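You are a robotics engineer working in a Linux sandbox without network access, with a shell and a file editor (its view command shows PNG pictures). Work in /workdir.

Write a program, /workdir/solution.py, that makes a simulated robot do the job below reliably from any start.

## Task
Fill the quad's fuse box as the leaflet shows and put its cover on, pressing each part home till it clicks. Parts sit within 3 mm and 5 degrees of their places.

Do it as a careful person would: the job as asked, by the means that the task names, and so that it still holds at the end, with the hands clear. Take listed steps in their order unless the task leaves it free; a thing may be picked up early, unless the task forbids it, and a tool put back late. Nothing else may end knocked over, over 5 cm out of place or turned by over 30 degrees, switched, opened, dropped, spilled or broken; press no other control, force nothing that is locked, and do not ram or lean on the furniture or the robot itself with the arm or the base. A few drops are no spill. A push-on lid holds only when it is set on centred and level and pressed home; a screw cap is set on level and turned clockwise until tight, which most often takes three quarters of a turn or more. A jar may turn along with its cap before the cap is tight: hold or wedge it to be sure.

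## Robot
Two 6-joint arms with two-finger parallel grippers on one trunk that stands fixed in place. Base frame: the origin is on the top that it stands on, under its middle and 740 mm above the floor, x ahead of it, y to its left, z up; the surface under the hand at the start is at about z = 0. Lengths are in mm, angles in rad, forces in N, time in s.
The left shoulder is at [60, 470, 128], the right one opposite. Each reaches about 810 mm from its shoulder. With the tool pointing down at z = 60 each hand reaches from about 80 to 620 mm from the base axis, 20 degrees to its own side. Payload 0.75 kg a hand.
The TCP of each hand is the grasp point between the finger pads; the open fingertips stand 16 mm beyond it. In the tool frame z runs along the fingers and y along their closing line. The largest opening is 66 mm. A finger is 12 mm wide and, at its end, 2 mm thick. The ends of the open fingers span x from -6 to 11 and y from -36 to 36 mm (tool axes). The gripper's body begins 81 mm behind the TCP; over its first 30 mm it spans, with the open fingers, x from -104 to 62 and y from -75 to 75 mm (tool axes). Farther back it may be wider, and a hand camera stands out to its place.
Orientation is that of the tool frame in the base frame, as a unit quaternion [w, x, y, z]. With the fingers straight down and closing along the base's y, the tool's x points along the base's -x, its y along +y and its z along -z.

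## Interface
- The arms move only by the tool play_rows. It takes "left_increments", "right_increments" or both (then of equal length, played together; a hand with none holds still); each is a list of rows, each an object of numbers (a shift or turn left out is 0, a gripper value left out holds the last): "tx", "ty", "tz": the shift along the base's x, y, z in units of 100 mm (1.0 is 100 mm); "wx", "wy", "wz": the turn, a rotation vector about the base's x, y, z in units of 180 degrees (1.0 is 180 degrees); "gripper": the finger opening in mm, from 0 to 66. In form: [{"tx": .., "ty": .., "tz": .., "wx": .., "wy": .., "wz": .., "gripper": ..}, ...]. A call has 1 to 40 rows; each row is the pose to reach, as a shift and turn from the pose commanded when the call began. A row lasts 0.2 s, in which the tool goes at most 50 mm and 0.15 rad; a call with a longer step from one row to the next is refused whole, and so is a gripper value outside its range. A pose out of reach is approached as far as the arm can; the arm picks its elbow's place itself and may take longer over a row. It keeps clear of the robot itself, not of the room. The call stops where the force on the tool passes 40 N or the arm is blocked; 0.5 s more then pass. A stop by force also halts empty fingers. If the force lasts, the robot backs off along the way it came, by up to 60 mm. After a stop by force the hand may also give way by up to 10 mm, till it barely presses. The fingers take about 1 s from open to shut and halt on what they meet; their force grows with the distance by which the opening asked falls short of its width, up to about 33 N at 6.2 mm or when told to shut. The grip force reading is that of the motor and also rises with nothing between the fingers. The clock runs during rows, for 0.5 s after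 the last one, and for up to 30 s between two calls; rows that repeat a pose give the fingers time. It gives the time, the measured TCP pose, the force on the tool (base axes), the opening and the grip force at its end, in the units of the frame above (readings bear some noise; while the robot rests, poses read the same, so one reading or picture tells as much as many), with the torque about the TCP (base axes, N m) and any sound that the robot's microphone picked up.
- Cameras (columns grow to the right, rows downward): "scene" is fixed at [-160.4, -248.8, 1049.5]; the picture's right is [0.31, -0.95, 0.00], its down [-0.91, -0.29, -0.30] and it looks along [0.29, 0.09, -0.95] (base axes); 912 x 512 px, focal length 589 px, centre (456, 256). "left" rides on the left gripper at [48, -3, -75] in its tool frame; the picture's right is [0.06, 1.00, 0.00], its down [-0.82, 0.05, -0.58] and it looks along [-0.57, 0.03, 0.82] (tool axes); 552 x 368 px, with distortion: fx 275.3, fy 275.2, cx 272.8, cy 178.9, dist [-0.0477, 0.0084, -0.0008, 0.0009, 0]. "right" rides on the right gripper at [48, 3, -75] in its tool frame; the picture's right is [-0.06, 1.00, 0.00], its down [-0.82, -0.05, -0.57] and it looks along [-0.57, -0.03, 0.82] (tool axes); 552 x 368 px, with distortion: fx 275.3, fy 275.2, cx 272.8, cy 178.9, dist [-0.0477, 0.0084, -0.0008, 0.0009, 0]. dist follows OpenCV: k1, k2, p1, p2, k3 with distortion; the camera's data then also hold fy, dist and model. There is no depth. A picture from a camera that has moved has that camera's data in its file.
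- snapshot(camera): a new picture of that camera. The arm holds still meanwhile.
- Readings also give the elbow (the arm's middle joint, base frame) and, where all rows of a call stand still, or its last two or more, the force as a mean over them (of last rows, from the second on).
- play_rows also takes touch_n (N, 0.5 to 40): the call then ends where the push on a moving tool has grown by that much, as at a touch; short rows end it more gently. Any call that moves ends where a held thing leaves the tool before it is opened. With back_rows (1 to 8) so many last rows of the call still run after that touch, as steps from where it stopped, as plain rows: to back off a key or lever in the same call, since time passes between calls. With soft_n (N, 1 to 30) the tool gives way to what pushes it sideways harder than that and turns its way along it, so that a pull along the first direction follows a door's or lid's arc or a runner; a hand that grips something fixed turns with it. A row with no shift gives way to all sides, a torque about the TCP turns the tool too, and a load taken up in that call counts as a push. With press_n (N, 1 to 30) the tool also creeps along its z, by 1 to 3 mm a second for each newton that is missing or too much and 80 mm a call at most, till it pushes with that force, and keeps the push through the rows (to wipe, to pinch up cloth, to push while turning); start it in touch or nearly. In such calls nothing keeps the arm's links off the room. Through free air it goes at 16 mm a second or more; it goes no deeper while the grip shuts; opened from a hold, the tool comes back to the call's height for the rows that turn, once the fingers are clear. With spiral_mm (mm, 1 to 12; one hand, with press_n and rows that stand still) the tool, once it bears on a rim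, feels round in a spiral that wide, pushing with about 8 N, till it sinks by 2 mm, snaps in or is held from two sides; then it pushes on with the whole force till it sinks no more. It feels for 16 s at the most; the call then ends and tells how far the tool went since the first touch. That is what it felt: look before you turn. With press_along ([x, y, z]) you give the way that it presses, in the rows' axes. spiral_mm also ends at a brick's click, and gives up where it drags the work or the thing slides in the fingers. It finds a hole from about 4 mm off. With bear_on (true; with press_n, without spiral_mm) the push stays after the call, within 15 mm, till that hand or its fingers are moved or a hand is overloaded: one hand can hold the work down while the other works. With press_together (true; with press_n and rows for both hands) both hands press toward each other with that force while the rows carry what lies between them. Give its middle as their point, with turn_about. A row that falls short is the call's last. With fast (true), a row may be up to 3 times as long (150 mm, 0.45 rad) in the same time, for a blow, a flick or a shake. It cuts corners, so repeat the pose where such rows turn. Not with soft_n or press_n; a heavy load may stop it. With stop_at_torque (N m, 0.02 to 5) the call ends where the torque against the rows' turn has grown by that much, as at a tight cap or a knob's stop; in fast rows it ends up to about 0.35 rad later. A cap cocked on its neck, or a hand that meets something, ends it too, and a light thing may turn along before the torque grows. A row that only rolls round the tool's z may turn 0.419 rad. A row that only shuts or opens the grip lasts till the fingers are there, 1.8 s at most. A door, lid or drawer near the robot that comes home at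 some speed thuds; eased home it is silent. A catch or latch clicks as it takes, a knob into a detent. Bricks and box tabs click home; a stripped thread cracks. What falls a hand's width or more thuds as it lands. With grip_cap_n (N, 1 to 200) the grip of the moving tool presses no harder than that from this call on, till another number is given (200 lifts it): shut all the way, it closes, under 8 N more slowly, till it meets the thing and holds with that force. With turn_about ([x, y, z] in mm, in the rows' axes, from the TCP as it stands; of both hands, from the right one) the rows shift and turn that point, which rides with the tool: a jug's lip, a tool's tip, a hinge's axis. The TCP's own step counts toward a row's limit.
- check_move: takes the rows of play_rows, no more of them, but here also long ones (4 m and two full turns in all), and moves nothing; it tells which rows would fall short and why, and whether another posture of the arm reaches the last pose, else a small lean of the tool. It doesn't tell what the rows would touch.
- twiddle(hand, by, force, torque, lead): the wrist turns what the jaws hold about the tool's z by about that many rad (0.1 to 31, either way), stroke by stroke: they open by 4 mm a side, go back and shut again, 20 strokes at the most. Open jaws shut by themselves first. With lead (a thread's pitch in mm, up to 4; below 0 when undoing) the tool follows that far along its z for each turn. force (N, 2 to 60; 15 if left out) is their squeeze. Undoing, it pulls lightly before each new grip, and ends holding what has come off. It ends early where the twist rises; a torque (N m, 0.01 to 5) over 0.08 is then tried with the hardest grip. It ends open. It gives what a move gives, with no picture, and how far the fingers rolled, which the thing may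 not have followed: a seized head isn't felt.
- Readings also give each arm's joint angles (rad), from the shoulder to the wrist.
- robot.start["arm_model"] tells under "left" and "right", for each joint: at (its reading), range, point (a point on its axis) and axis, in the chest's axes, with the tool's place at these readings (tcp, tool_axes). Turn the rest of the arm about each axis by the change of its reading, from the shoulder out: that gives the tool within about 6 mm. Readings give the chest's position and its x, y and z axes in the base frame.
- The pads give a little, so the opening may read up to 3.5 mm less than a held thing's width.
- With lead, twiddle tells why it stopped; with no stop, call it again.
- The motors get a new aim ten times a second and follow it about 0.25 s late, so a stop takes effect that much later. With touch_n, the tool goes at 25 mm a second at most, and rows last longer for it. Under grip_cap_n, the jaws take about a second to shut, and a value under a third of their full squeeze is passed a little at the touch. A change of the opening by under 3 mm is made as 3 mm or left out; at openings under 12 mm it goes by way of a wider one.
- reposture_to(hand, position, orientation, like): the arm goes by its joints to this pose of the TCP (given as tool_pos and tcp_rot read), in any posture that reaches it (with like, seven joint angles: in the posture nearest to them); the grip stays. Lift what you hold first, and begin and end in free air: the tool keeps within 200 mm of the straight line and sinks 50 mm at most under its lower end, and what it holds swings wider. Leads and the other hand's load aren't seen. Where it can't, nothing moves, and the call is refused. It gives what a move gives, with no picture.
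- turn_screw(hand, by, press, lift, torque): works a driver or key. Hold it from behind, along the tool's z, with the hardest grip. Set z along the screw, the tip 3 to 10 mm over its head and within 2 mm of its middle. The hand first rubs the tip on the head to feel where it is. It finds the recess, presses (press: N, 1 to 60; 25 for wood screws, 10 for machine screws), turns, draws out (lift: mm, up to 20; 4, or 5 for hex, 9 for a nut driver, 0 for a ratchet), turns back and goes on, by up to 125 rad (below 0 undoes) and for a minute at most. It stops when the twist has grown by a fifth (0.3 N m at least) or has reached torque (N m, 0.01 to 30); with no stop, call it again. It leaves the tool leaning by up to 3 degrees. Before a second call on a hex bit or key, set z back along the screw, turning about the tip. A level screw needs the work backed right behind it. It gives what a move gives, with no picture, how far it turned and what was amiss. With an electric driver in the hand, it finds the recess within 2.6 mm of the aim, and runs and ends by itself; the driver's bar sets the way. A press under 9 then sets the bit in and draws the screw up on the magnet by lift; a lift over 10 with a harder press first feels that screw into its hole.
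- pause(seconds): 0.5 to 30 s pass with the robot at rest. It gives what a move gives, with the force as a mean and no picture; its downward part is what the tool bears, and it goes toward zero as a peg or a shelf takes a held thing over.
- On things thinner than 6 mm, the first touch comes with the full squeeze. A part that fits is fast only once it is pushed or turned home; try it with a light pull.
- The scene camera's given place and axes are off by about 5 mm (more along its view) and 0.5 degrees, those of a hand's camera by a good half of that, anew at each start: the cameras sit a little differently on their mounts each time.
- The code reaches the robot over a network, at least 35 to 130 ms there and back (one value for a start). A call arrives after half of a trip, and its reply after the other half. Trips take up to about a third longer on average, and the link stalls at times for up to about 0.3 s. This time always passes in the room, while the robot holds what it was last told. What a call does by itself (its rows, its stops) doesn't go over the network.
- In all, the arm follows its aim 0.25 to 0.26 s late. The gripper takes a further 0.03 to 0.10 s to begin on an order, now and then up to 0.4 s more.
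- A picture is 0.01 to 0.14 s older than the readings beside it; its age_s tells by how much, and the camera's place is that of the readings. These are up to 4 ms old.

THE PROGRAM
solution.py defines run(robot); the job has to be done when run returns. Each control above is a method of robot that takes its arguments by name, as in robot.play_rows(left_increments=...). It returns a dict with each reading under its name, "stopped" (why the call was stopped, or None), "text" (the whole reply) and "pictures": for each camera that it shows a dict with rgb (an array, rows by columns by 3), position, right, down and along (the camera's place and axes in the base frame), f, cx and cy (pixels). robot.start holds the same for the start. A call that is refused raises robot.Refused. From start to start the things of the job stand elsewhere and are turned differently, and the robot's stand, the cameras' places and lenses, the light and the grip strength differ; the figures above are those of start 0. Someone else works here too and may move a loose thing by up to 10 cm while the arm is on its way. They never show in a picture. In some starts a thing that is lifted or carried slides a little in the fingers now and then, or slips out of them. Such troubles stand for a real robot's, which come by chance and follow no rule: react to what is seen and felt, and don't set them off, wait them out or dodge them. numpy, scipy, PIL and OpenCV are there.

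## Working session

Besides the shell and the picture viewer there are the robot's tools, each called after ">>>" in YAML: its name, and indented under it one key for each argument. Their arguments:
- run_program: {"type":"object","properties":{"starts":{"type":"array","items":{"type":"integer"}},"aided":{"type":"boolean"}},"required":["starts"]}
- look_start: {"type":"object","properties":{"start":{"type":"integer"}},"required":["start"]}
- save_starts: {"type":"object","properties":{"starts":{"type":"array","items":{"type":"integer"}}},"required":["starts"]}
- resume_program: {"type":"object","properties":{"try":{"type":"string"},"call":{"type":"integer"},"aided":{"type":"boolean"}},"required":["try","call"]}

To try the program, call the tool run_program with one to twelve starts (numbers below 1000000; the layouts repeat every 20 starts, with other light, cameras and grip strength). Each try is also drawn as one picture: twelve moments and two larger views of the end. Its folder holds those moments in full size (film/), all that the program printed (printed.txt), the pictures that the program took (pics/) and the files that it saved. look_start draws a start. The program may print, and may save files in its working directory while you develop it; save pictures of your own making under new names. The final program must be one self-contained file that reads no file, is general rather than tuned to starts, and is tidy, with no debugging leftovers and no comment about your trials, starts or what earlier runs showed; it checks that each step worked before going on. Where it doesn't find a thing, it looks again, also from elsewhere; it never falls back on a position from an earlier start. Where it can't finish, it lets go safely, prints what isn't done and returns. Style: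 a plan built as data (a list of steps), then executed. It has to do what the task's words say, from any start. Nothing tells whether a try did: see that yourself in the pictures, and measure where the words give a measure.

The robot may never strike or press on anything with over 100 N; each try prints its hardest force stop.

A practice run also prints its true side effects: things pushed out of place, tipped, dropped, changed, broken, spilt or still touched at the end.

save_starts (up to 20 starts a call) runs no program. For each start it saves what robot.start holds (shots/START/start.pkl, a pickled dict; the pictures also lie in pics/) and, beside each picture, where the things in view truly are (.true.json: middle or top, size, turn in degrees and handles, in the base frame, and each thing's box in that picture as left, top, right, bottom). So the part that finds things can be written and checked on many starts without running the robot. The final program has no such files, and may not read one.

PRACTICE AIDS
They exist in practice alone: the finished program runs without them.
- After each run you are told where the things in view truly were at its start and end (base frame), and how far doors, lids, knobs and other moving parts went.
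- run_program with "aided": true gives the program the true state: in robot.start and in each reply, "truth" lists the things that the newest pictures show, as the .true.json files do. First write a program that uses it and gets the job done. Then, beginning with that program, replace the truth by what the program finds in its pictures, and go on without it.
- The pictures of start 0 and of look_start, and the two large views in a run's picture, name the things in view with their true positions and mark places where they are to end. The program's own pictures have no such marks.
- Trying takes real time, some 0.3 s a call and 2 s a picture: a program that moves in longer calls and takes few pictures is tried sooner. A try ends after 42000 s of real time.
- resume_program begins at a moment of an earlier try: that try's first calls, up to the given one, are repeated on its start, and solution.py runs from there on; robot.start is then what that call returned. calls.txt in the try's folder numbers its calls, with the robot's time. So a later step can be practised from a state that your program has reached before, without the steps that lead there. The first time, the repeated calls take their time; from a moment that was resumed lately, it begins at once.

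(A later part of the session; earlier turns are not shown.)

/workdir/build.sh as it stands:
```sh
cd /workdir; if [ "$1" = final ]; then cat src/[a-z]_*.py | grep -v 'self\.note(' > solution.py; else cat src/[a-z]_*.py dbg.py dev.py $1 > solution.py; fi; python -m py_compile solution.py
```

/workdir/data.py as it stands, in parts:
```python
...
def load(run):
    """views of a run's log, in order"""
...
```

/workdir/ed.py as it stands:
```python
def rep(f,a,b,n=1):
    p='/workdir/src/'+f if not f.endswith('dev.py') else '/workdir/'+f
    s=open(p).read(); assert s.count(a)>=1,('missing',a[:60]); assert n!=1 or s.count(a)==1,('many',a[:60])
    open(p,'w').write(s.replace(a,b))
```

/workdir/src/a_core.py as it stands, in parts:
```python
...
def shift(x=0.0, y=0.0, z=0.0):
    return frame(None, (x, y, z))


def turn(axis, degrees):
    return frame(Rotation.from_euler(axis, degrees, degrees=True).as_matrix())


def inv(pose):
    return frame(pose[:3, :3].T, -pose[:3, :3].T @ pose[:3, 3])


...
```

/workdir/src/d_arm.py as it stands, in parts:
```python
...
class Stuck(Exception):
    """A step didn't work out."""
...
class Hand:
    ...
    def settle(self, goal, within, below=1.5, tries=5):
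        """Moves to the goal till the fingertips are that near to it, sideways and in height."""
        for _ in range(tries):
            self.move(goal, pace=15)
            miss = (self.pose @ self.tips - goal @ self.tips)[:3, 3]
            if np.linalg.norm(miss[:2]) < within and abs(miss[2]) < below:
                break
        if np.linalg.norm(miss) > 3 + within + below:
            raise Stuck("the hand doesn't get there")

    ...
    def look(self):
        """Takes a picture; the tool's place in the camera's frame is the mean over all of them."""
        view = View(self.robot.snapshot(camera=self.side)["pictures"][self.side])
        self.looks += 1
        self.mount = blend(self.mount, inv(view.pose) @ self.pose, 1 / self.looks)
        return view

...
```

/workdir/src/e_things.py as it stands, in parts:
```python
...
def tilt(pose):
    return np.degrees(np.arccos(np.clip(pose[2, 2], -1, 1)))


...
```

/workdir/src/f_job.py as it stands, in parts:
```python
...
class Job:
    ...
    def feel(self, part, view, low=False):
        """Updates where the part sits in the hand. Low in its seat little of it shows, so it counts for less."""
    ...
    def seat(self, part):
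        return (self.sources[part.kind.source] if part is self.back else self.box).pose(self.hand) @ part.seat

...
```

```bash
cd /workdir && cat src/e_things.py
```

```text
# ---------------------------------------------------------------- the things on the bench

# How far a pose may be off, in mm and rad.
LOOSE, NEAR = (18, 18, 12, 0.06, 0.06, 0.08), (4, 4, 4, 0.03, 0.03, 0.03)
AGAIN, CLOSE = (2.5, 2.5, 2.5, 0.012, 0.012, 0.012), (1, 1, 1, 0.006, 0.006, 0.006)


def upright(pose, height):
    return shift(pose[0, 3], pose[1, 3], height) @ turn("z", np.degrees(np.arctan2(pose[1, 0], pose[0, 0])))


def tilt(pose):
    return np.degrees(np.arccos(np.clip(pose[2, 2], -1, 1)))


class Thing:
    """Something that stands on the bench, the parts that it bears, and its pose as each hand saw it."""

    turns = range(-90, 90, 10)

    def __init__(self, name, blocks, height, parts=()):
        self.name, self.blocks, self.height, self.parts = name, blocks, height, dict(parts)
        self.guess, self.poses = None, {}

    def shape(self, parts=None):
        return self.blocks + [b for y, body in (parts or self.parts).items() for b in moved(body, y=y)]

    def pose(self, hand):
        return self.poses.get(hand.side, self.guess)

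    def appraise(self, view, pose):
        """Improves a rough pose in a picture from afar, and scores it."""
        return match(view, pose, self.shape(), (6, 6, 6, 0.04, 0.04, 0.08), (5, 2.5))

    def search(self, view, prior, spread):
        """Rough poses to start a fit from; rows of like parts can mislead a wide search, so it has several."""
        return [match(view, prior @ shift(y=y), self.shape(), spread)[0] for y in ((0, -35, 35) if spread is LOOSE else (0,))]

    def fit(self, view, pose, prior, spread):
        """The exact pose in a picture from near by, and its merit, which is above zero for a true fit."""
        pose, share = track(view, pose, prior, spread, self.shape())
        return pose, self.merit(share, fitness(view, pose, self.shape()))

    @staticmethod
    def merit(share, like):
        return share + like if share > 0.58 and like > 0.55 else -1.0


class Box(Thing):
    turns = range(-180, 180, 12)

    def search(self, view, prior, spread):
        roughs = super().search(view, prior, spread)
        free = SLOT_RIMS[~hidden(inv(prior)[:3, 3], SLOT_RIMS + (0, 0, 0.1), self.shape())]
        return roughs + [match_lines(view, rough, NEAR, free, YELLOWNESS) for rough in [prior] + roughs]

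    def fit(self, view, pose, prior, spread):
        """Where free slots should show, they have to."""
        pose, share = track(view, pose, prior, spread, self.shape(), slots=True)
        merit, slots = self.merit(share, fitness(view, pose, self.shape())), slot_marks(view, pose, 2, self.shape())[3]
        found = ((slots > 0).sum() + 2) / (len(slots) + 4)
        return pose, merit + found if found > 0.3 else -1.0

    def veiled(self):
        """The box as it shows through the cover: only by the parts in it."""
        thing = Thing(self.name, [BOX[0]._replace(skip=PAINT)], self.height, self.parts)
        thing.guess, thing.poses = self.guess, self.poses
        return thing


class FuseRack(Thing):
    colours = None

    def appraise(self, view, pose):
        pose, score = super().appraise(view, pose)
        colours = None if self.colours else read_colours(view, pose)[0]
        if colours:
            score = max(score, fitness(view, pose, self.shape(self.fuses(colours))))
        return pose, score

    @staticmethod
    def fuses(colours):
        return {y: fuse(COLOURS[name]) for y, name in colours.items()}

    def read(self, view, rough):
        """The merit of a rough pose for the full rack, the exact pose, and the fuses' colours."""
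        colours, doubt = read_colours(view, rough)
        if colours is None:
            return -1.0, rough, None
        shape = self.shape(self.fuses(colours))
        pose, share = track(view, rough, rough, LOOSE, shape)
        return share + fitness(view, pose, shape) - doubt, pose, colours

    def place_of(self, part):
        return next(y for y, name in self.colours.items() if name == part.colour)


class RelayRack(Thing):
    def place_of(self, part):
        return max(self.parts)

    def reversed(self, view, pose, y):
        """Whether this relay's white stripe, which marks its key, lies on the other side."""
        near, far = (np.median(sample(view.rgb, view.project(pose, grid_of((1, 1), (8, 1), (0, 1)) + (x, y, 25))))
                     for x in (-10.7, 10.7))
        return far > 1.15 * near


class Cover(Thing):
    def place_of(self, part):
        return 0

    def appraise(self, view, pose):
        """Much on the bench is as grey as the cover, so its red rim and its top's edges have to show too."""
        pose, score = super().appraise(view, pose)
        if score < 0.45:
            return pose, score
        scores = []
        for y in (0, -30, 30):
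            rough = match_lines(view, pose @ shift(y=y), (5, 15, 8, 0.04, 0.03, 0.06), RIM[0], REDNESS)
            fine = track_cover(view, rough, rough, (4, 8, 8, 0.04, 0.04, 0.04))[0]
            rim, crown = edge_marks(view, fine, RIM, 2, 0.6, "red"), edge_marks(view, fine, CROWN, 2, 1.8)
            lines = [closeness(marks, misfits(view, fine, marks) / 1.5) for marks in (rim, rim, crown)]
            shown = min(1, np.sqrt(len(rim[0]) / 100))
            scores.append((fine, 0.06 + shown * np.mean(lines + [fitness(view, fine, self.shape())])))
        return max(scores, key=lambda one: one[1])

    def search(self, view, prior, spread):
        roughs = super().search(view, prior, spread) if spread is LOOSE else [prior]
        return [pose for rough in roughs for pose in match_rim(view, rough, (4, 8, 6, 0.07, 0.02, 0.03))]

    def fit(self, view, pose, prior, spread):
        pose, share = track_cover(view, pose, prior, spread)
        return pose, share if share > 0.7 else -1.0


# prongs: how far a part goes into its seat; entry: how far in it surely has found the way; pad: the height on it at which the fingers hold it;
# opening: how wide they come down over it, from hover; lean: the tool's best lean for seeing it;
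# extras: what shows of it once it is lifted.
Kind = namedtuple("Kind", "source prongs entry width pad opening hover lean extras")
FUSE_KIND = Kind("fuses", prongs=12.7, entry=4, width=29, pad=15, opening=44, hover=60, lean=0, extras=BLADES)
RELAY_KIND = Kind("relays", prongs=11, entry=4, width=27.5, pad=16, opening=42, hover=60, lean=14, extras=[])
COVER_KIND = Kind("cover", prongs=LEDGE, entry=7, width=50, pad=34, opening=66, hover=90, lean=0, extras=[])
Part = namedtuple("Part", "name kind colour body seat")
```

```bash
cd /workdir && cat src/f_job.py
```

```text
# ---------------------------------------------------------------- the work

# Lookouts over the bench for either hand: how far ahead, how far to its own side, and the lean.
LOOKOUTS = ((220, 250, 15), (220, 50, 0), (300, 450, 15), (380, 250, 15), (380, 50, 0))
# Where to feel for the slots when a part lands beside them, in mm from the first aim.
PROBES = ((0, 0), (0, 1), (0, -1), (1.3, -0.5), (1.3, 0.6), (-1.3, 0.6), (-1.3, -0.5), (0, -1.9), (0, 1.9))
LEANS = (0, 5, 10, 15, 20, 25, 30, 35, -10)
TOUCH, BUMP, SIDEWAYS, HARDEST = 7.0, 12.0, 27.0, 35.0


class Job:
    def __init__(self, robot):
        self.robot = robot
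        self.hands = [Hand(robot, "left"), Hand(robot, "right")]
        self.box = Box("fuse box", BOX, BOX_HEIGHT)
        self.sources = {
            "fuses": FuseRack("fuse rack", FUSE_RACK, RACK_HEIGHT, {y: fuse(None) for y in FUSE_PLACES}),
            "relays": RelayRack("relay rack", RELAY_RACK, RACK_HEIGHT, {y: RELAY for y in RELAY_PLACES}),
            "cover": Cover("cover", COVER + bench(40, 102, 0), 0)}
        self.views = {}
        self.hand = self.grasp = self.held = self.back = None
        self.nudge = np.zeros(2)

    # ------------------------------------------------------------ getting about

    @staticmethod
    def lookout(hand, ahead, aside, lean):
        return (shift(ahead, aside * hand.outward, 330) @ turn("x", lean * hand.outward)
                @ turn("z", -90 * hand.outward) @ DOWN)

    def clear(self, but=None):
        """Takes the hands up and out to their own sides."""
        for hand in self.hands:
            rest = self.lookout(hand, 250, 400, 0)
            if hand is not but and np.linalg.norm((hand.pose - rest)[:3, 3]) > 40:
                hand.move(rest)

    def travel(self, goal, grip=None):
        self.clear(self.hand)
        self.hand.move(shift(z=15) @ goal, grip)
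        self.hand.move(goal)

    def withdraw(self):
        """Takes the working hand straight up out of whatever it is at."""
        hand = self.hand
        if hand is not None and hand.pose[2, 3] < 200:
            hand.touching = True
            hand.move(shift(z=12) @ hand.pose, pace=8)
            hand.touching = False
            hand.move(shift(z=45) @ hand.pose, pace=15)

    # ------------------------------------------------------------ finding things

    def view_from(self, hand, lookout):
        if (hand, lookout) not in self.views:
            self.clear(hand)
            if hand is None:
                view = View(self.robot.snapshot(camera="scene")["pictures"]["scene"])
            else:
                hand.move(self.lookout(hand, *lookout), 66)
                view = hand.look()
                view = view.without(hand.fingers(view))
            self.views[hand, lookout] = view
        return self.views[hand, lookout]

    def survey(self, thing):
        """Looks from one place after another till the pictures agree on where the thing stands."""
        others = [other for other in (self.box, *self.sources.values()) if other is not thing and other.guess is not None]
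        stations = [(hand, lookout) for lookout in LOOKOUTS for hand in self.hands]
        if thing.guess is not None:
            self.views.clear()
            stations.sort(key=lambda one: np.linalg.norm(
                place(self.lookout(one[0], *one[1]), (-100, 0, 330)) - thing.guess[:3, 3]))
        hits = []
        for number, station in enumerate([(None, None)] + stations):
            view = self.view_from(*station)
            for other in others:
                pose, score = match(view, inv(view.pose) @ other.guess, other.shape(), LOOSE, (8, 4))
                if score > 0.55:
                    view = view.without(shade(view, pose, [b for b in other.shape() if b.colour != WOOD], 1))
            for pose in sweep(view, thing.shape(), thing.height, thing.turns):
                pose, score = thing.appraise(view, pose)
                pose = upright(view.pose @ pose, thing.height)
                if score > 0.55 and all(np.linalg.norm((pose - other.guess)[:2, 3]) > 40 for other in others):
                    hits.append((score - 0.55, number, pose))
            self.note("survey", thing, station, hits, number)
            thing.guess, thing.poses = self.agreed(hits, thing.guess), {}
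            if any(thing.guess is hit[2] for hit in hits):
                return
        raise Stuck(f"the {thing.name} is nowhere to be seen")

    @staticmethod
    def agreed(hits, otherwise):
        """The sighting that the pictures bear out well, and clearly better than any other."""
        def near(one, other):
            return np.linalg.norm((one[2] - other[2])[:2, 3]) < 50

        def evidence(hit, among):
            return sum({one[1]: one[0] for one in sorted(among, key=lambda one: one[0]) if near(hit, one)}.values())

        if not hits:
            return otherwise
        best = max(hits, key=lambda hit: evidence(hit, hits) + hit[0] / 10)
        rest = [hit for hit in hits if not near(hit, best)]
        rival = max((evidence(hit, rest) for hit in rest), default=0)
        return best[2] if evidence(best, hits) > max(0.24, rival + 0.12) else otherwise

    def see(self, thing, spread, view=None):
        """Updates the thing's pose from a picture of the working hand's camera."""
        hand = self.hand
        view = view or hand.look()
        view = view.without(hand.fingers(view))
        prior = inv(view.pose) @ thing.pose(hand)
        for wide in ([spread, LOOSE] if hand.side in thing.poses else [LOOSE]):
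            starts = [prior] + thing.search(view, prior, wide if wide is LOOSE else NEAR)
            fits = [thing.fit(view, start, prior, wide) for start in starts]
            pose, merit = max(fits, key=lambda fit: fit[1] - min(0.25, 0.01 * np.sum((untwist(inv(prior) @ fit[0]) / wide) ** 2)))
            self.note("see", thing, view, pose, merit, wide, prior)
            if merit > 0 and tilt(view.pose @ pose) < 10:
                thing.poses[hand.side] = view.pose @ pose
                return view
        raise Lost(thing)

    def read_rack(self):
        """Looks along the fuse rack from its end to tell the fuses by their colours."""
        rack = self.sources["fuses"]
        self.hand = min(self.hands, key=lambda hand: np.linalg.norm(hand.shoulder - rack.guess[:3, 3]))
        facing = np.sign(place(inv(rack.guess), self.hand.shoulder)[1])
        poses = (rack.guess @ shift(y=110 * facing, z=150) @ self.tool_over(facing, lean) for lean in LEANS)
        self.travel(next(filter(self.hand.reaches, poses), self.hand.pose), 66)
        view = self.hand.look()
        view = view.without(self.hand.fingers(view))
        roughs = [pose for y in (-18, 18) for pose in rack.search(view, inv(view.pose) @ rack.guess @ shift(y=y), LOOSE)]
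        merit, pose, colours = max((rack.read(view, rough) for rough in roughs), key=lambda one: one[0])
        self.note("colours", colours, round(merit, 2), untwist(inv(rack.guess) @ view.pose @ pose)[:3].round())
        if merit < 1.15:
            raise Lost(rack)
        rack.colours, rack.parts, rack.poses[self.hand.side] = colours, rack.fuses(colours), view.pose @ pose

    # ------------------------------------------------------------ picking a part up

    def tool_over(self, facing, lean):
        """The tool's pose with the pads on a frame's origin, closing along its x, looking against facing."""
        return turn("x", -lean * facing) @ turn("z", -90 * facing) @ DOWN @ shift(z=7) @ inv(self.hand.tips)

    @staticmethod
    def backed(distance):
        """The tool's step back from a thing that keeps the thing in the camera's view."""
        return shift(x=0.2 * distance, z=-distance)

    def choose_grasp(self, part, source, y):
        """Picks the hand, and its pose in the part's frame, with the best lean that leaves some reach to spare."""
        hands = sorted(self.hands, key=lambda hand: np.linalg.norm(hand.shoulder - place(source.guess, (0, y, 0))))
        leans = sorted(LEANS, key=lambda lean: (lean < 0, abs(lean - part.kind.lean)))
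        for hand, spare, lean in itertools.product(hands, (22, 8), leans):
            self.clear(hand)
            origin, seat = source.pose(hand) @ shift(y=y), self.box.pose(hand) @ part.seat
            self.hand = hand
            self.grasp = shift(z=part.kind.pad) @ self.tool_over(np.sign(place(inv(seat), hand.shoulder)[1]), lean)
            if hand.reaches(origin @ self.grasp @ self.backed(part.kind.hover), origin @ self.grasp,
                            seat @ shift(z=40) @ self.grasp, seat @ self.grasp @ self.backed(75), spare=spare):
                return
        raise Stuck("it is out of reach")

    def take(self, part):
        kind, source = part.kind, self.sources[part.kind.source]
        if source is self.sources["fuses"] and not source.colours:
            self.read_rack()
        y = source.place_of(part)
        self.choose_grasp(part, source, y)
        hand, self.views = self.hand, {}
        self.travel(self.box.pose(hand) @ part.seat @ self.grasp @ self.backed(75), 66)
        self.see(self.box, NEAR)

        def over(height):
            return source.pose(hand) @ shift(y=y) @ self.grasp @ self.backed(height)

        self.travel(over(kind.hover), kind.opening)
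        view = self.see(source, NEAR)
        if kind is RELAY_KIND and source.reversed(view, inv(view.pose) @ source.pose(hand), y):
            source.guess, source.poses = source.guess @ turn("z", 180), {}
            source.parts = {-at: body for at, body in source.parts.items()}
            raise Stuck("it stands the other way round")
        for height in (kind.hover, 35, 12):
            hand.settle(over(height), 1 + height / 20, 3)
            if height < kind.hover:
                self.see(source, NEAR)
        hand.settle(over(0), 0.8)
        hand.grip(0)
        if not -4.5 < hand.opening - kind.width < 1.5:
            hand.grip(kind.opening)
            raise Stuck("the fingers didn't close on it")
        hand.least_opening, self.held, self.nudge = kind.width - 6, inv(self.grasp), np.zeros(2)
        self.back = part._replace(seat=shift(y=y))
        source.parts.pop(y, None)
        start, up = hand.pose, source.pose(hand)[:3, 2]
        for height in (8, 18, 62):
            hand.move(shift(*(height * up)) @ start, pace=15)
        self.feel(part, hand.look())
        self.note("lifted", hand, part)

    def feel(self, part, view, low=False):
        """Updates where the part sits in the hand. Low in its seat little of it shows, so it counts for less."""
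        hand, prior = self.hand, self.hand.mount @ self.held
        if part.kind is COVER_KIND:
            pose, merit = find_held_cover(view, prior)
        else:
            if hand.side in self.box.poses:
                nearer = {y: body for y, body in self.box.parts.items() if (y - part.seat[1, 3]) * self.grasp[1, 0] > 0}
                blocks = [b for y, body in nearer.items() for b in moved(body, y=y)]
                view = view.without(shade(view, inv(view.pose) @ self.box.pose(hand), blocks, 3))
            pad = place(inv(self.held) @ hand.tips, (0, 0, -7))
            pose, merit = find_held(view, prior, pad, part.body, part.kind.extras * (not low))
        corners = grid_of((14, 14), (4, 4), (12, 12)) + (0, 0, 12)
        still = np.abs(view.project(pose, corners) - view.project(prior, corners)).max() < 1
        self.note("feel", part, view, pose, merit, hand, still)
        if merit < (0.7 if part.kind is COVER_KIND else 0.5):
            raise Stuck("it doesn't show clearly in the fingers")
        share = 0.35 if still else 1
        if low:
            share = min(share, np.radians(4) / (abs(untwist(inv(prior) @ pose)[3]) + 1e-6))
        self.held = inv(hand.mount) @ blend(prior, pose, share)

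    # ------------------------------------------------------------ putting a part in

    def seat(self, part):
        return (self.sources[part.kind.source] if part is self.back else self.box).pose(self.hand) @ part.seat

    def offset(self, part):
        """Where the held part's lowest point is from its seat: across, along and above."""
        pose = inv(self.seat(part)) @ self.hand.pose @ self.held
        tip = place(pose, (0, 0, 0 if part.kind is COVER_KIND else -part.kind.prongs))
        return tip[:2], pose[2, 3]

    def over_seat(self, part, height, aim=(0, 0)):
        return self.seat(part) @ shift(*aim, height) @ inv(self.held)

    def aim(self, part):
        """Brings the part down to just over its seat, looking at both on the way."""
        hand, kind = self.hand, part.kind
        slant = (inv(self.held)[1, 2] - np.clip(inv(self.held)[1, 2], -0.17, 0.17)) * (kind is not COVER_KIND)
        for height, back, spread in ((52, 90, AGAIN), (33, 65, AGAIN), (14, 0, CLOSE), (5, 0, CLOSE)):
            hover = self.over_seat(part, kind.prongs + height, self.nudge - (0, back * slant))
            if height > 40:
                self.travel(hover)
            hand.settle(hover, 0.5 + height / 12, 1 + height / 8, 3)
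            if hand.force[2] > BUMP:
                raise Stuck("it bumped into something")
            view = hand.look()
            if kind is COVER_KIND:
                if height > 40:
                    self.feel(part, view)
                elif abs(self.tipped(view)) > 1.5:
                    raise Stuck("it moved in the fingers")
                self.see(self.box.veiled(), spread, through_cover(view, hand.mount @ self.held))
            else:
                self.feel(part, view)
                self.see(self.box, spread, view.without(shade(view, hand.mount @ self.held, part.body + kind.extras)))
            self.note("hover", hand, part)

    def tipped(self, view):
        """By how many degrees the cover has tipped in the fingers, going by its top's edges alone."""
        prior = self.hand.mount @ self.held
        starts = [prior @ shift(z=COVER_KIND.pad) @ turn("x", degrees) @ shift(z=-COVER_KIND.pad) for degrees in (0, -3, 3)]
        pose, share = max((track_cover(view, start, prior, (0.1, 0.3, 0.4, 0.05, 0.002, 0.002), False) for start in starts),
                          key=lambda fit: round(fit[1], 1))
        change = untwist(inv(prior) @ pose)
        self.note("shifted", view, pose, share, change)
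        if share < 0.45 or abs(change[2]) > 1.5:
            raise Stuck("it moved in the fingers")
        return np.degrees(change[3])

    def sink(self, part, aim, step, stalled):
        """One step down toward the seat; tells whether the part followed."""
        height, down = self.offset(part)[1], -self.seat(part)[:3, 2]
        self.hand.follow([self.over_seat(part, height - step, aim)] * 3, push=down * 2.5 * stalled)
        self.note("sink", self.hand, part, aim)
        return height - self.offset(part)[1] > min(0.4, 0.5 * max(step, 0.4))

    def enter(self, part):
        """Lowers the part into the mouth of its seat, feeling about for it where it lands beside it."""
        hand, probes, aim, followed, patience = self.hand, iter(PROBES + self.nudge), self.nudge, True, 0
        for _ in range(60):
            offset, height = self.offset(part)
            if height < part.kind.prongs - part.kind.entry:
                return (aim + offset) / 2
            miss = np.linalg.norm((offset - aim) / (1.4, 1))
            if hand.force[2] > TOUCH and not followed:
                patience -= 1
                if patience < 0 or miss < 0.45:
                    aim, patience = np.array(next(probes, (np.nan, 0))), 2
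                if np.isnan(aim[0]):
                    break
                followed = self.sink(part, aim, -0.3 * (hand.force[2] > TOUCH + 3), False)
            else:
                step = 1.5 if miss < 0.7 and hand.force[2] < TOUCH else 0.6
                followed = self.sink(part, aim, step, not followed and hand.force[2] < TOUCH)
        raise Stuck("it doesn't find its way in")

    def push_home(self, part, aim, hardest):
        """Pushes on till there is a click, yielding a little to the seat but not so far as to tip the part."""
        hand, followed = self.hand, True
        for _ in range(45):
            offset, height = self.offset(part)
            jammed = hand.force[2] > hardest or np.linalg.norm(hand.force[:2]) > SIDEWAYS or hand.reply["stopped"]
            if hand.clicked or jammed or height < -4:
                break
            given = np.clip((offset - aim) / 2, (-1, -0.2), (1, 0.2))
            followed = self.sink(part, aim + given, 2 if followed and hand.force[2] < 5 else 1, not followed)
        return hand.clicked

    def confirm_entry(self, part):
        """Looks whether the part went in itself, rather than giving way in the fingers."""
        view = self.hand.look()
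        if part.kind is COVER_KIND:
            degrees = self.tipped(view)
            if self.offset(part)[1] + 87 * abs(np.radians(degrees)) > LEDGE - 2:
                self.nudge = np.clip(self.nudge + (0, 0.9 * np.sign(degrees)), -2, 2)
                raise Stuck("it caught on the box's edge")
        else:
            self.feel(part, view, low=True)
            if self.offset(part)[1] > part.kind.prongs - 2:
                raise Stuck("it caught beside its slots")

    @contextlib.contextmanager
    def in_touch(self):
        """Lets the hand bear on things, and takes its push off again afterwards."""
        hand = self.hand
        lag, hand.clicked, hand.touching = hand.lag, False, True
        try:
            yield
        finally:
            hand.relax(lag)
            hand.touching = False

    def insert(self, part):
        with self.in_touch():
            slack = self.enter(part) - self.offset(part)[0]
            self.confirm_entry(part)
            self.push_home(part, self.offset(part)[0] + slack, HARDEST)
        self.note("relaxed", self.hand, part)
        if not self.hand.clicked:
            raise Stuck("it doesn't click")
        if part.kind is not COVER_KIND:
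            self.feel(part, self.hand.look(), low=True)
            self.note("clicked", self.hand, part)

    def release(self, part):
        self.hand.grip(part.kind.opening)
        self.held = None
        self.withdraw()

    def fit(self, part):
        if self.held is None:
            self.take(part)
        self.aim(part)
        self.insert(part)
        self.release(part)
        if part.kind is not COVER_KIND:
            self.box.parts[part.seat[1, 3]] = seated(part.body)

    # ------------------------------------------------------------ trying again

    def put_back(self):
        """Returns the held part to where it came from."""
        part, source = self.back, self.sources[self.back.kind.source]
        self.withdraw()
        self.travel(self.over_seat(part, part.kind.prongs + 45))
        self.hand.settle(self.over_seat(part, part.kind.prongs + 5), 0.8)
        self.nudge = np.zeros(2)
        with self.in_touch():
            self.push_home(part, self.enter(part), BUMP)
        self.release(part)
        if part.kind is not COVER_KIND:
            source.parts[part.seat[1, 3]] = part.body

    def attempt(self, action, *arguments):
        """Does a step, starting it over after a fault; tells what is wrong if it can't be done."""
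        trouble = None
        for number in range(8):
            try:
                if trouble:
                    self.recover(trouble, afresh=number % 3 == 0)
                action(self, *arguments)
                return None
            except (Stuck, self.robot.Refused, np.linalg.LinAlgError) as fault:
                trouble = fault
                self.note("fault", fault)
        return trouble

    def recover(self, trouble, afresh):
        if isinstance(trouble, Slipped):
            self.held = None
        self.withdraw()
        if afresh and self.held is not None:
            self.put_back()
        if isinstance(trouble, Lost) and self.held is None:
            self.survey(trouble.thing)

    def give_up(self):
        """Sets down whatever is held and takes the hands clear."""
        for action in (Job.withdraw, Job.put_back, Job.clear):
            with contextlib.suppress(Stuck, self.robot.Refused):
                if action is not Job.put_back or self.held is not None:
                    action(self)

    def find(self, name):
        self.survey(self.sources.get(name, self.box))


def plan():
    """The leaflet's steps, in its order."""
    fuses = [Part(name + " fuse", FUSE_KIND, name, fuse(COLOURS[name]), shift(y=FUSE_WAYS[name]))
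             for name in ("yellow", "red", "green", "orange", "blue")]
    relays = [Part(name + " relay", RELAY_KIND, None, RELAY, shift(y=y)) for name, y in zip(("winch", "lamps"), RELAY_WAYS)]
    cover = Part("cover", COVER_KIND, None, COVER, shift(z=-LEDGE))
    return ([("find the " + name, Job.find, name) for name in ("box", "fuses", "relays")]
            + [("fit the " + part.name, Job.fit, part) for part in fuses + relays]
            + [("find the cover", Job.find, "cover"), ("fit the cover", Job.fit, cover), ("take the hands clear", Job.clear)])


def run(robot):
    job, steps = Job(robot), plan()
    for number, (_, *step) in enumerate(steps):
        trouble = job.attempt(*step)
        if trouble:
            job.give_up()
            print(f"Stopped: {trouble}. Not done:", ", ".join(left[0] for left in steps[number:-1]))
            return
    print("The fuse box is filled and covered.")
```

```bash
cd /workdir && cat dbg.py dev.py ed.py fin.py slides.py calls.py t_put.py; ls runs
```

```text
import pickle, os
np.set_printoptions(precision=2,suppress=True,linewidth=220)
class Rec:
    def __init__(s,robot): s.r=robot; s.start=robot.start; s.Refused=robot.Refused; s.log=[]
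    def __getattr__(s,n):
        def f(**k):
            r=getattr(s.r,n)(**k); s.log.append((n,k,r)); return r
        return f
    def save(s): pickle.dump((s.start,s.log),open('log.pkl','wb'))
def draw(view,items,name,s=2):
    im=cv2.resize((255*(view.rgb/255.)**.75).astype(np.uint8),None,fx=s,fy=s,interpolation=cv2.INTER_CUBIC)
    for k,(pose,blocks) in enumerate(items):
        edges=block_edges(view,pose,blocks,2.5) if isinstance(blocks,list) else blocks
        here,al,n,_=edge_frames(view,pose,*edges)
        for p,a in zip(here,al):
            if abs(p).max()<2000: cv2.line(im,tuple((((p-a*1.+.5)*s-.5)*16).astype(int).tolist()),tuple((((p+a*1.+.5)*s-.5)*16).astype(int).tolist()),[(0,255,255),(255,0,255),(255,255,255)][k%3],1,cv2.LINE_AA,4)
    if name: cv2.imwrite(name+".jpg",im[...,::-1])
    return im
def pd(T):
    u=untwist(T); return np.r_[u[:3],np.degrees(u[3:])]

NOTES=[]
def _truth(job,hand,part):
    key=part.colour or part.name.split()[-1]
    tr=[t for t in hand.reply.get('truth',[]) or [] if key in t['name']]
    return sorted(tr,key=lambda t:np.linalg.norm(t['centre']-hand.pose[:3,3]))[:1]
def _note(self,tag,*a):
    n=len(self.robot.log); P=lambda *x: print(n,' '.join(' '.join(map(str,x)).split()),file=LOG,flush=True)
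    if tag=='see':
        thing,view,pose,merit,wide,prior=a
        sl=slot_marks(view,pose,2,thing.shape())[3] if isinstance(thing,Box) else np.zeros(0)
        P(f'see {thing.name} m {merit:.2f} w {wide[0]} sl {(sl>0).sum()//2}/{len(sl)//2}',pd(inv(prior)@pose).round(1))
        draw(view,[(pose,CROWN),(pose,RIM)] if thing.name=='cover' else [(pose,thing.shape())],f'd{n:03d}_see')
        NOTES.append((n,tag,thing.name,view.pose@pose,view.pose@prior,merit,list(thing.parts),len(thing.blocks)==1,self.held))
    elif tag=='feel':
        part,view,pose,share,hand,still=a
        P(f'feel {part.name} s {share:.2f} {"S"*int(still)}',pd(self.grasp@inv(hand.mount)@pose).round(1),hand.opening)
        draw(view,[(pose,CROWN),(pose,RIM)] if part.name=='cover' else [(pose,part.body+part.kind.extras)],f'd{n:03d}_feel')
        NOTES.append((n,tag,part.name,inv(hand.mount)@pose,self.held,share,self.grasp,hand.mount,np.packbits(view.mask>.5)))
    elif tag=='shifted':
        view,pose,share,change=a; P(f'shifted s {share:.2f}',change[:3].round(1),np.degrees(change[3:]).round(1)); draw(view,[(pose,CROWN)],f'd{n:03d}_shift')
    elif tag=='survey':
        thing,station,hits,number=a; P('survey',thing.name,station[0] and station[0].side,station[1],[(round(h[0]+.55,2),*h[2][:2,3].round().astype(int).tolist()) for h in hits if h[1]==number])
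    elif tag in('colours','fault'):
        P(tag,*a)
        if tag=='fault': print(n,'FAULT',str(a[0])[:100])
    else:
        hand,part=a[:2]; Q=inv(self.seat(part))@hand.pose@self.held; off,h=self.offset(part)
        P(tag,*([a[2].round(1)] if len(a)>2 else []),off.round(1),'h',h.round(1),pd(Q)[3:].round(1),hand.force.round(0),hand.reply.get('heard') or '',*[(t['centre'],t['tilt'],t['yaw']) for t in _truth(self,hand,part)],(hand.reply['stopped'] or '')[-90:])
        NOTES.append((n,tag,part.name,off,h,pd(Q),hand.force,hand.reply.get('heard')))
Job.note=_note
_play=Hand.play
def _play2(self,commands,grip=None,slack=None):
    try: _play(self,commands,grip,slack)
    finally:
        r=self.reply; n=len(self.robot.log)
        if 'out of reach' in r['text']: print(n,'SHORT',[l for l in r['text'].split('\n') if 'out of reach' in l][0][55:],file=LOG)
        if r.get('heard') not in (None,'snap'): print(n,'HEARD',r['heard'])
        NOTES.append((n,'play',self.side,self.lag,self.pose,self.joints,self.touching,r['stopped']))
Hand.play=_play2
_run=run
def run(robot):
    global LOG
    LOG=open('notes.txt','w'); robot=Rec(robot)
    try: _run(robot); robot.snapshot(camera='scene')
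    finally: robot.save(); pickle.dump(NOTES,open('notes.pkl','wb')); print('cpu',round(os.times()[0]))
def rep(f,a,b,n=1):
    p='/workdir/src/'+f if not f.endswith('dev.py') else '/workdir/'+f
    s=open(p).read(); assert s.count(a)>=1,('missing',a[:60]); assert n!=1 or s.count(a)==1,('many',a[:60])
    open(p,'w').write(s.replace(a,b))
import pickle,sys,glob,numpy as np
for d in sorted(glob.glob(f'runs/{sys.argv[1]}_*')):
    start,log=pickle.load(open(d+'/log.pkl','rb')); last={}
    for n,k,r in log:
        for t in r.get('truth') or []:
            key=t['name'].split()[0]
            if key=='cube': key+=str(int(round((t['centre'][1]+(50 if t['centre'][0]>240 else 0)+129)/34))) if t['centre'][2]<45 and t['centre'][1]>-230 else 'x'
            last[key]=t
    print(d[5:],' '.join(f"{k[:3]}{t['tilt']}" for k,t in last.items() if k not in('white','fuse','flashlight','cubex')))
exec(open('data.py').read())
for d in sorted(x for a in sys.argv[1:] for x in glob.glob(f'runs/{a}_*')):
    try: notes=pickle.load(open(d+'/notes.pkl','rb'))
    except Exception: continue
    out=[]
    for t in notes:
        if t[1]=='feel':
            u=pd(inv(t[4])@t[3])
            if u[2]<-1.6 or abs(u[3])>4: out.append(f'{t[0]} {t[2].split()[0]} z{u[2]:.1f} y{u[1]:.1f} p{u[3]:.0f}')
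    if out: print(d[5:],'; '.join(out))
import pickle,sys,numpy as np
run=sys.argv[1]; a,b=int(sys.argv[2]),int(sys.argv[3])
start,log=pickle.load(open(f'runs/{run}/log.pkl','rb'))
for i in range(a-1,min(b,len(log))):
    n,k,r=log[i]
    if n=='play_rows':
        s=[x for x in k if 'incre' in x][0].split('_')[0]; print(i+1,s,len(k[s+'_increments']),np.round(r[s+'_tool_pos']),np.round(r[s+'_tcp_rot'],2),np.round(r[s+'_force']),r[s+'_opening'],r.get('heard') or '',(r['stopped'] or '')[:150])
    elif n=='check_move': print(i+1,'check',list(k)[0][:5],r['text'][:130])
    else: print(i+1,n,k)

_aim=Job.aim; DONE=set()
def _aim2(self,part):
    _aim(self,part)
    if part.name in ('yellow fuse','winch relay','cover') and part.name not in DONE:
        DONE.add(part.name); self.put_back(); print('put back',part.name,len(self.robot.log)); raise Stuck('test')
Job.aim=_aim2
002_start0
003_start0
003_start12
004_start0
005_start12
006_start1
006_start11
006_start14
006_start16
006_start2
006_start3
006_start4
006_start5
006_start6
006_start7
006_start8
006_start9
007_start12
007_start2
008_start2
009_start2
010_start16
010_start2
011_start16
012_start16
013_start16
014_start16
015_start3
016_start20
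016_start21
016_start24
016_start25
016_start31
016_start36
017_start21
017_start22
017_start24
017_start26
017_start31
017_start32
017_start34
017_start36
018_start23
018_start26
018_start27
018_start28
018_start31
018_start32
018_start46
018_start51
019_start29
019_start31
019_start32
019_start45
019_start54
019_start56
020_start31
021_start29
021_start31
```

View /workdir/start0/pics/000_scene.png

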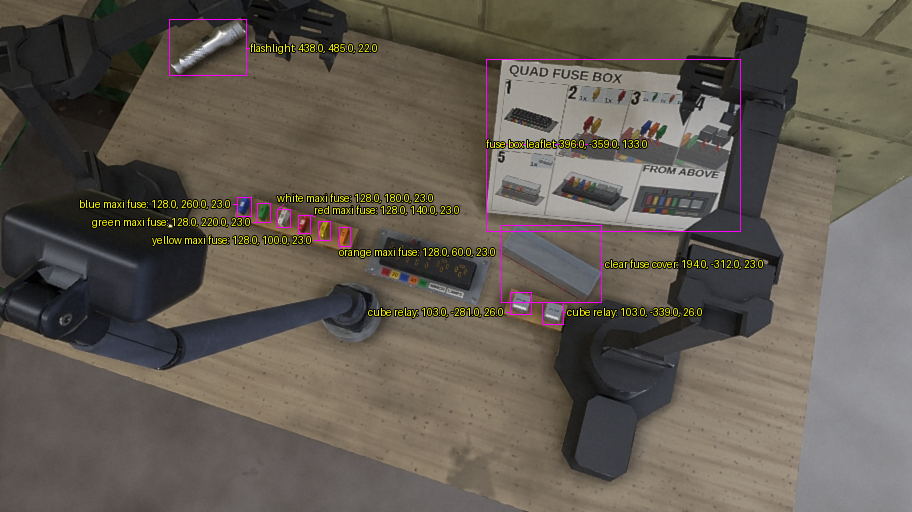

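```bash
cd /workdir && cat > t_chk.py <<'E'
import pickle,sys,glob,numpy as np
for d in sorted(x for a in sys.argv[1:] for x in glob.glob(f'runs/{a}_*')):
    start,log=pickle.load(open(d+'/log.pkl','rb'))
    out=[];run=0
    for i,(n,k,r) in enumerate(log):
        if n=='check_move':
            run+=1
            if 'would fall short' not in r['text']: out.append(f"{list(k)[0][0]}{run}"); run=0
    print(d,out)
E
python t_chk.py 018 019 021; python - <<'E'
import pickle
start,log=pickle.load(open('/workdir/runs/021_start29/log.pkl','rb'))
for i,(n,k,r) in enumerate(log):
    if n=='check_move' and 'right_increments' in k and 'body' in r['text']: print(i,r['text'][:700]);print()
E
```

```text
runs/018_start23 ['l1', 'l1', 'l1', 'l3', 'l2', 'l1', 'r1', 'r18', 'r1']
runs/018_start26 ['l1', 'l1', 'l1', 'l3', 'l2', 'l1', 'r1', 'r15', 'r1']
runs/018_start27 ['l1', 'l1', 'l1', 'l3', 'l2', 'l1', 'r1', 'r18', 'r1']
runs/018_start28 ['l1', 'l1', 'l1', 'l3', 'l2', 'l1', 'r1', 'r15', 'r1']
runs/018_start31 ['l1', 'l6', 'l4', 'l8']
runs/018_start32 ['l1', 'l4', 'l4', 'l8', 'r1', 'l6', 'r1', 'r1', 'r1']
runs/018_start46 ['l1', 'l1', 'l1', 'l3', 'l2', 'l1', 'r1', 'r15', 'r1']
runs/018_start51 ['l1', 'l5', 'l4', 'l8', 'l6', 'l6', 'r1', 'r1', 'r1']
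runs/019_start29 []
runs/019_start31 ['l1', 'l5', 'l3', 'l7', 'l6', 'l5', 'r1', 'r1', 'r1']
runs/019_start32 ['l1', 'l4', 'l3', 'l8', 'r1', 'l6', 'r1', 'r1', 'r1']
runs/019_start45 ['l1', 'l1', 'l1', 'l4', 'l3', 'l2', 'r1', 'r1', 'r1', 'r1']
runs/019_start54 ['l1', 'l4', 'l3', 'l7', 'r1', 'l6', 'r1', 'r1', 'r1', 'r1']
runs/019_start56 ['l1', 'l4', 'l3', 'l7', 'r1', 'l5', 'r1', 'r1', 'r1']
runs/021_start29 ['l1', 'l1', 'l1', 'l1', 'l3', 'l2', 'l1', 'r1', 'r1', 'r18', 'r1', 'r1']
runs/021_start31 ['l1', 'l5', 'l4', 'l3', 'l7', 'l6', 'l5', 'r1', 'r1', 'r1', 'r1', 'r1']
426 right hand would fall short: row 1, 3 (row 1: the arm would meet the robot's body; short by 19.0 mm and 0.0 rad; another posture of the arm reaches the last pose)

427 right hand would fall short: row 1, 3 (row 1: the arm would meet the robot's body; short by 14.0 mm and 0.0 rad; another posture of the arm reaches the last pose)

428 right hand would fall short: row 1, 3, 4 (row 1: the arm would meet the robot's body; short by 25.0 mm and 0.0 rad; another posture of the arm reaches the last pose)

429 right hand would fall short: row 1, 3 (row 1: the arm would meet the robot's body; short by 8.0 mm and 0.0 rad; another posture of the arm reaches the last pose)

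430 right hand would fall short: row 1, 2, 3, 4 (row 1: the arm would meet the robot's body; short by 37.0 mm and 0.017 rad; another posture of the arm reaches the last pose)

431 right hand would fall short: row 1, 3 (row 1: the arm would meet the robot's body; short by 4.0 mm and 0.0 rad; another posture of the arm reaches the last pose)

432 right hand would fall short: row 1, 2, 3, 4 (row 1: the arm would meet the robot's body; short by 52.0 mm and 0.035 rad; another posture of the arm reaches the last pose)

433 right hand would fall short: row 1, 2, 3, 4 (row 1: the arm would meet the robot's body; short by 65.0 mm and 0.07 rad; another posture of the arm reaches the last pose)

434 right hand would fall short: row 3 (row 3: the arm would meet the robot's body; short by 6.0 mm and 0.0 rad; another posture of the arm reaches the last pose)

435 right hand would fall short: row 1, 3, 4 (row 1: the arm would meet the robot's body; short by 6.0 mm and 0.0 rad; another posture of the arm reaches the last pose)

436 right hand would fall short: row 3, 4 (row 3: the arm would meet the robot's body; short by 22.0 mm and 0.0 rad; another posture of the arm reaches the last pose)

437 right hand would fall short: row 1, 3, 4 (row 1: the arm would meet the robot's body; short by 12.0 mm and 0.0 rad; another posture of the arm reaches the last pose)

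438 right hand would fall short: row 3 (row 3: the arm would meet the robot's body; short by 11.0 mm and 0.0 rad; another posture of the arm reaches the last pose)

439 right hand would fall short: row 1, 2, 3, 4 (row 1: the arm would meet the robot's body; short by 25.0 mm and 0.017 rad; another posture of the arm reaches the last pose)

440 right hand would fall short: row 3 (row 3: the arm would meet the robot's body; short by 5.0 mm and 0.0 rad; another posture of the arm reaches the last pose)

441 right hand would fall short: row 1, 2, 3, 4, 5 (row 1: the arm would meet the robot's body; short by 40.0 mm and 0.035 rad; another posture of the arm reaches the last pose)

442 right hand would fall short: row 1, 2, 3, 4, 5 (row 1: the arm would meet the robot's body; short by 53.0 mm and 0.052 rad; another posture of the arm reaches the last pose)
```

```bash
cd /workdir && cp -r src src_bak021 && python - <<'E'
from ed import rep
rep('f_job.py','''LEANS = (0, 5, 10, 15, 20, 25, 30, 35, -10)
''','''LEANS = (0, 5, 10, 15, 20, 25, 30, 35)
''')
rep('f_job.py','''        leans = sorted(LEANS, key=lambda lean: (lean < 0, abs(lean - part.kind.lean)))
        for hand, spare, lean in itertools.product(hands, (22, 8), leans):
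''','''        leans = sorted(LEANS, key=lambda lean: abs(lean - part.kind.lean))
        choices = [*itertools.product((22, 8), leans), (2, 0), (2, -5), (2, -10)]
        for hand, (spare, lean) in itertools.product(hands, choices):
''')
rep('d_arm.py','np.linalg.norm(miss) > 3 + within + below','np.linalg.norm(miss) > 6 + within + below')
rep('f_job.py','''        self.note("relaxed", self.hand, part)
        if not self.hand.clicked:
            raise Stuck("it doesn't click")
        if part.kind is not COVER_KIND:
            self.feel(part, self.hand.look(), low=True)
            self.note("clicked", self.hand, part)
''','''        self.note("relaxed", self.hand, part)
        if not self.hand.clicked:
            raise Stuck("it doesn't click")
        if part.kind is not COVER_KIND and part.name not in self.redone and self.crookedness(part) > 3.3:
            self.redone.add(part.name)
            raise Stuck("it sits crooked")

    def crookedness(self, part):
        """The clicked part's angle to its seat, in degrees."""
        with contextlib.suppress(Stuck):
            self.feel(part, self.hand.look(), low=True)
        self.note("clicked", self.hand, part)
        return tilt(inv(self.seat(part)) @ self.hand.pose @ self.held)
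''')
rep('f_job.py','''        self.views = {}
        self.hand''','''        self.views, self.redone = {}, set()
        self.hand''')
E
cat > t_redo.py <<'E'

_cr=Job.crookedness
def _cr2(self,part):
    v=_cr(self,part); print(part.name,'crooked',round(v,1))
    return 9 if part.name in ('yellow fuse','winch relay','lamps relay','blue fuse') else v
Job.crookedness=_cr2
_find=Job.survey; MOVED=set()
def _find2(self,thing):
    _find(self,thing)
    if thing.name=='cover' and not MOVED:
        MOVED.add(1); thing.guess=shift(55,65)@thing.guess@turn('z',15)
Job.survey=_find2
E
sh build.sh t_redo.py; grep -h clicked runs/021*/notes.txt
```

```text
114 clicked [-0.1 -0.3] h -0.3 [-0.1 0.1 -0.1] [ 0. -2. -1.] ([129.0, -47.0, 37.0], 0, -90.0)
165 clicked [-0.1 -0.4] h -0.9 [-0.1 -0.1 -0. ] [-0. -1. -1.] ([129.0, -29.0, 38.0], 0, -90.0)
218 clicked [-0.2 -0.2] h 0.7 [-0.1 0.1 0.1] [ 1. -7. 4.] ([129.0, -101.0, 38.0], 1, -90.0)
268 clicked [-0. 0.1] h 0.3 [ 0.1 -0.2 0. ] [ 0. 3. -6.] ([129.0, -83.0, 38.0], 1, -90.0)
319 clicked [-0.8 -0.1] h 0.5 [-0.2 -0.2 0. ] [ 2. -6. 2.] ([128.0, -65.0, 38.0], 0, -90.0)
423 clicked [-0.5 0. ] h 0.2 [-0.1 -0.1 0.2] [-1. 1. 0.] ([128.0, -129.0, 41.0], 1, -90.0)
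494 clicked [-0.9 -1.6] h 0.4 [-3.2 0. -0.8] [0. 2. 0.] ([128.0, -129.0, 41.0], 1, -90.0)
126 clicked [-0.2 -0.2] h 0.1 [ 0.2 0.2 -0. ] [-1. 2. -4.] ([277.0, -97.0, 38.0], 1, -90.0)
181 clicked [-0.1 -0.3] h 0.7 [0.1 0.3 0.2] [ 3. -5. 1.] ([277.0, -79.0, 38.0], 1, -90.0)
255 clicked [ 0.1 -0.8] h -0.0 [-0.3 0.1 0.1] [-1. 2. -3.] ([277.0, -151.0, 38.0], 1, -90.0)
311 clicked [ 0.1 -0. ] h 0.6 [-0.4 0. 0.2] [ 3. -8. 4.] ([278.0, -133.0, 38.0], 0, -90.0)
368 clicked [-0. -1.1] h 0.6 [-1.3 0.2 0.1] [ 4. -9. 2.] ([277.0, -115.0, 38.0], 1, -90.0)
476 clicked [-0.8 1.2] h -0.3 [-0.1 0.2 -0.3] [ 0. -1. -0.] ([278.0, -179.0, 40.0], 1, -91.0)
534 clicked [-0.7 1.2] h -0.5 [1.1 0.7 0.1] [ 2. 3. -6.] ([278.0, -213.0, 40.0], 1, -90.0)
```

>>> run_program:
  starts: [29,34,27]
  aided: true

```text
start 29: the program ran to its end; ended at 799 s after 576 calls; force stops 0; side effects: none; picture: runs/022_start29/film.png
truly, at the start (base frame, mm): yellow maxi fuse middle [128.0, 100.0, 23.0], turned -90.0 degrees; green maxi fuse middle [128.0, 220.0, 23.0], turned -90.0 degrees; orange maxi fuse middle [128.0, 60.0, 23.0], turned -90.0 degrees; red maxi fuse middle [128.0, 140.0, 23.0], turned -90.0 degrees; blue maxi fuse middle [128.0, 260.0, 23.0], turned -90.0 degrees; cube relay middle [103.0, -281.0, 26.0], turned -90.0 degrees; cube relay middle [103.0, -339.0, 26.0], turned -90.0 degrees; clear fuse cover middle [238.0, -345.0, 23.0], turned -110.0 degrees; fuse box leaflet middle [440.0, -320.0, 133.0], turned -85.0 degrees; white maxi fuse middle [128.0, 180.0, 23.0], turned -90.0 degrees; flashlight middle [438.0, 485.0, 22.0], turned -35.0 degrees
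truly, at the end (base frame, mm): yellow maxi fuse middle [129.0, -47.0, 39.0], turned -90.0 degrees; green maxi fuse middle [129.0, -101.0, 38.0], turned -90.0 degrees; orange maxi fuse middle [129.0, -83.0, 38.0], turned -90.0 degrees; red maxi fuse middle [128.0, -29.0, 38.0], turned -90.0 degrees; blue maxi fuse middle [129.0, -65.0, 38.0], turned -90.0 degrees; cube relay middle [128.0, -129.0, 40.0], turned -90.0 degrees; cube relay middle [128.0, -163.0, 40.0], turned -90.0 degrees; clear fuse cover middle [128.0, -100.0, 40.0], turned -90.0 degrees; fuse box leaflet middle [440.0, -320.0, 133.0], turned -85.0 degrees; flashlight middle [438.0, 485.0, 22.0], turned -35.0 degrees; white maxi fuse middle [128.0, 180.0, 23.0], turned -90.0 degrees
yellow fuse crooked 0.2
56 FAULT it sits crooked
58 HEARD pop
red fuse crooked 0.1
green fuse crooked 0.1
orange fuse crooked 0.2
blue fuse crooked 0.1
300 FAULT it sits crooked
302 HEARD pop
winch relay crooked 3.9
389 FAULT it sits crooked
391 HEARD pop
lamps relay crooked 0.3
487 FAULT it sits crooked
489 HEARD pop
The fuse box is filled and covered.
cpu 201

start 34: the program ran to its end; ended at 896 s after 627 calls; force stops 0; side effects: none; picture: runs/022_start34/film.png
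truly, at the start (base frame, mm): yellow maxi fuse middle [278.0, 50.0, 23.0], turned -90.0 degrees; green maxi fuse middle [278.0, 170.0, 23.0], turned -90.0 degrees; orange maxi fuse middle [278.0, 10.0, 23.0], turned -90.0 degrees; red maxi fuse middle [278.0, 90.0, 23.0], turned -90.0 degrees; blue maxi fuse middle [278.0, 210.0, 23.0], turned -90.0 degrees; cube relay middle [253.0, -331.0, 26.0], turned -90.0 degrees; cube relay middle [253.0, -389.0, 26.0], turned -90.0 degrees; clear fuse cover middle [323.0, -429.0, 23.0], turned -89.0 degrees; white maxi fuse middle [278.0, 130.0, 23.0], turned -90.0 degrees; fuse box leaflet middle [542.0, -398.0, 133.0], turned -88.0 degrees
truly, at the end (base frame, mm): yellow maxi fuse middle [278.0, -97.0, 38.0], turned -90.0 degrees; green maxi fuse middle [278.0, -151.0, 38.0], turned -90.0 degrees; orange maxi fuse middle [279.0, -133.0, 38.0], turned -90.0 degrees; red maxi fuse middle [279.0, -79.0, 38.0], turned -90.0 degrees; blue maxi fuse middle [279.0, -115.0, 39.0], turned -90.0 degrees; cube relay middle [278.0, -179.0, 40.0], turned -89.0 degrees; cube relay middle [254.0, -390.0, 26.0], turned -90.0 degrees; clear fuse cover middle [323.0, -429.0, 23.0], turned -89.0 degrees; fuse box leaflet middle [542.0, -398.0, 133.0], turned -88.0 degrees; white maxi fuse middle [278.0, 130.0, 23.0], turned -90.0 degrees
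yellow fuse crooked 0.4
60 FAULT it sits crooked
62 HEARD pop
red fuse crooked 0.0
green fuse crooked 1.6
orange fuse crooked 0.2
blue fuse crooked 3.0
331 FAULT it sits crooked
333 HEARD pop
winch relay crooked 1.8
430 FAULT it sits crooked
432 FAULT it slipped out of the fingers
458 FAULT the fuse box isn't where it was seen
519 FAULT the fuse box isn't where it was seen
530 FAULT it bumped into something
536 FAULT the fuse box isn't where it was seen
598 FAULT it bumped into something
604 FAULT the fuse box isn't where it was seen
Stopped: the fuse box isn't where it was seen. Not done: fit the winch relay, fit the lamps relay, find the cover, fit the cover
cpu 232

start 27: the program crashed; ended at 666 s after 493 calls; force stops 0; side effects: none; picture: runs/022_start27/film.png
truly, at the start (base frame, mm): yellow maxi fuse middle [128.0, 100.0, 23.0], turned -90.0 degrees; green maxi fuse middle [128.0, 220.0, 23.0], turned -90.0 degrees; orange maxi fuse middle [128.0, 60.0, 23.0], turned -90.0 degrees; red maxi fuse middle [128.0, 140.0, 23.0], turned -90.0 degrees; blue maxi fuse middle [128.0, 260.0, 23.0], turned -90.0 degrees; cube relay middle [103.0, -281.0, 26.0], turned -90.0 degrees; cube relay middle [103.0, -339.0, 26.0], turned -90.0 degrees; clear fuse cover middle [212.0, -279.0, 23.0], turned -100.0 degrees; fuse box leaflet middle [373.0, -312.0, 133.0], turned -91.0 degrees; white maxi fuse middle [128.0, 180.0, 23.0], turned -90.0 degrees; flashlight middle [438.0, 485.0, 22.0], turned -35.0 degrees
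truly, at the end (base frame, mm): yellow maxi fuse middle [129.0, -47.0, 38.0], turned -90.0 degrees; green maxi fuse middle [129.0, -101.0, 38.0], turned -90.0 degrees; orange maxi fuse middle [128.0, -83.0, 37.0], turned -90.0 degrees; red maxi fuse middle [129.0, -29.0, 38.0], turned -90.0 degrees; blue maxi fuse middle [129.0, -65.0, 38.0], turned -90.0 degrees; cube relay middle [128.0, -130.0, 41.0], turned -90.0 degrees; cube relay middle [61.0, -316.0, 14.0], turned -6.0 degrees; clear fuse cover middle [212.0, -279.0, 23.0], turned -100.0 degrees; fuse box leaflet middle [373.0, -312.0, 133.0], turned -91.0 degrees; flashlight middle [438.0, 485.0, 22.0], turned -35.0 degrees; white maxi fuse middle [128.0, 180.0, 23.0], turned -90.0 degrees
yellow fuse crooked 2.0
62 FAULT it sits crooked
64 HEARD pop
red fuse crooked 2.5
green fuse crooked 1.4
orange fuse crooked 0.4
blue fuse crooked 1.8
330 FAULT it sits crooked
332 HEARD pop
winch relay crooked 0.1
419 FAULT it sits crooked
421 HEARD pop
491 FAULT it slipped out of the fingers
cpu 170
Traceback (most recent call last):
  File "solution.py", line 1521, in run
    try: _run(robot); robot.snapshot(camera='scene')
         ~~~~^^^^^^^
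  File "solution.py", line 1449, in run
    trouble = job.attempt(*step)
  File "solution.py", line 1408, in attempt
    action(self, *arguments)
    ~~~~~~^^^^^^^^^^^^^^^^^^
  File "solution.py", line 1379, in fit
    self.take(part)
    ~~~~~~~~~^^^^^^
  File "solution.py", line 1186, in take
    y = source.place_of(part)
  File "solution.py", line 970, in place_of
    return max(self.parts)
ValueError: max() iterable argument is empty
```

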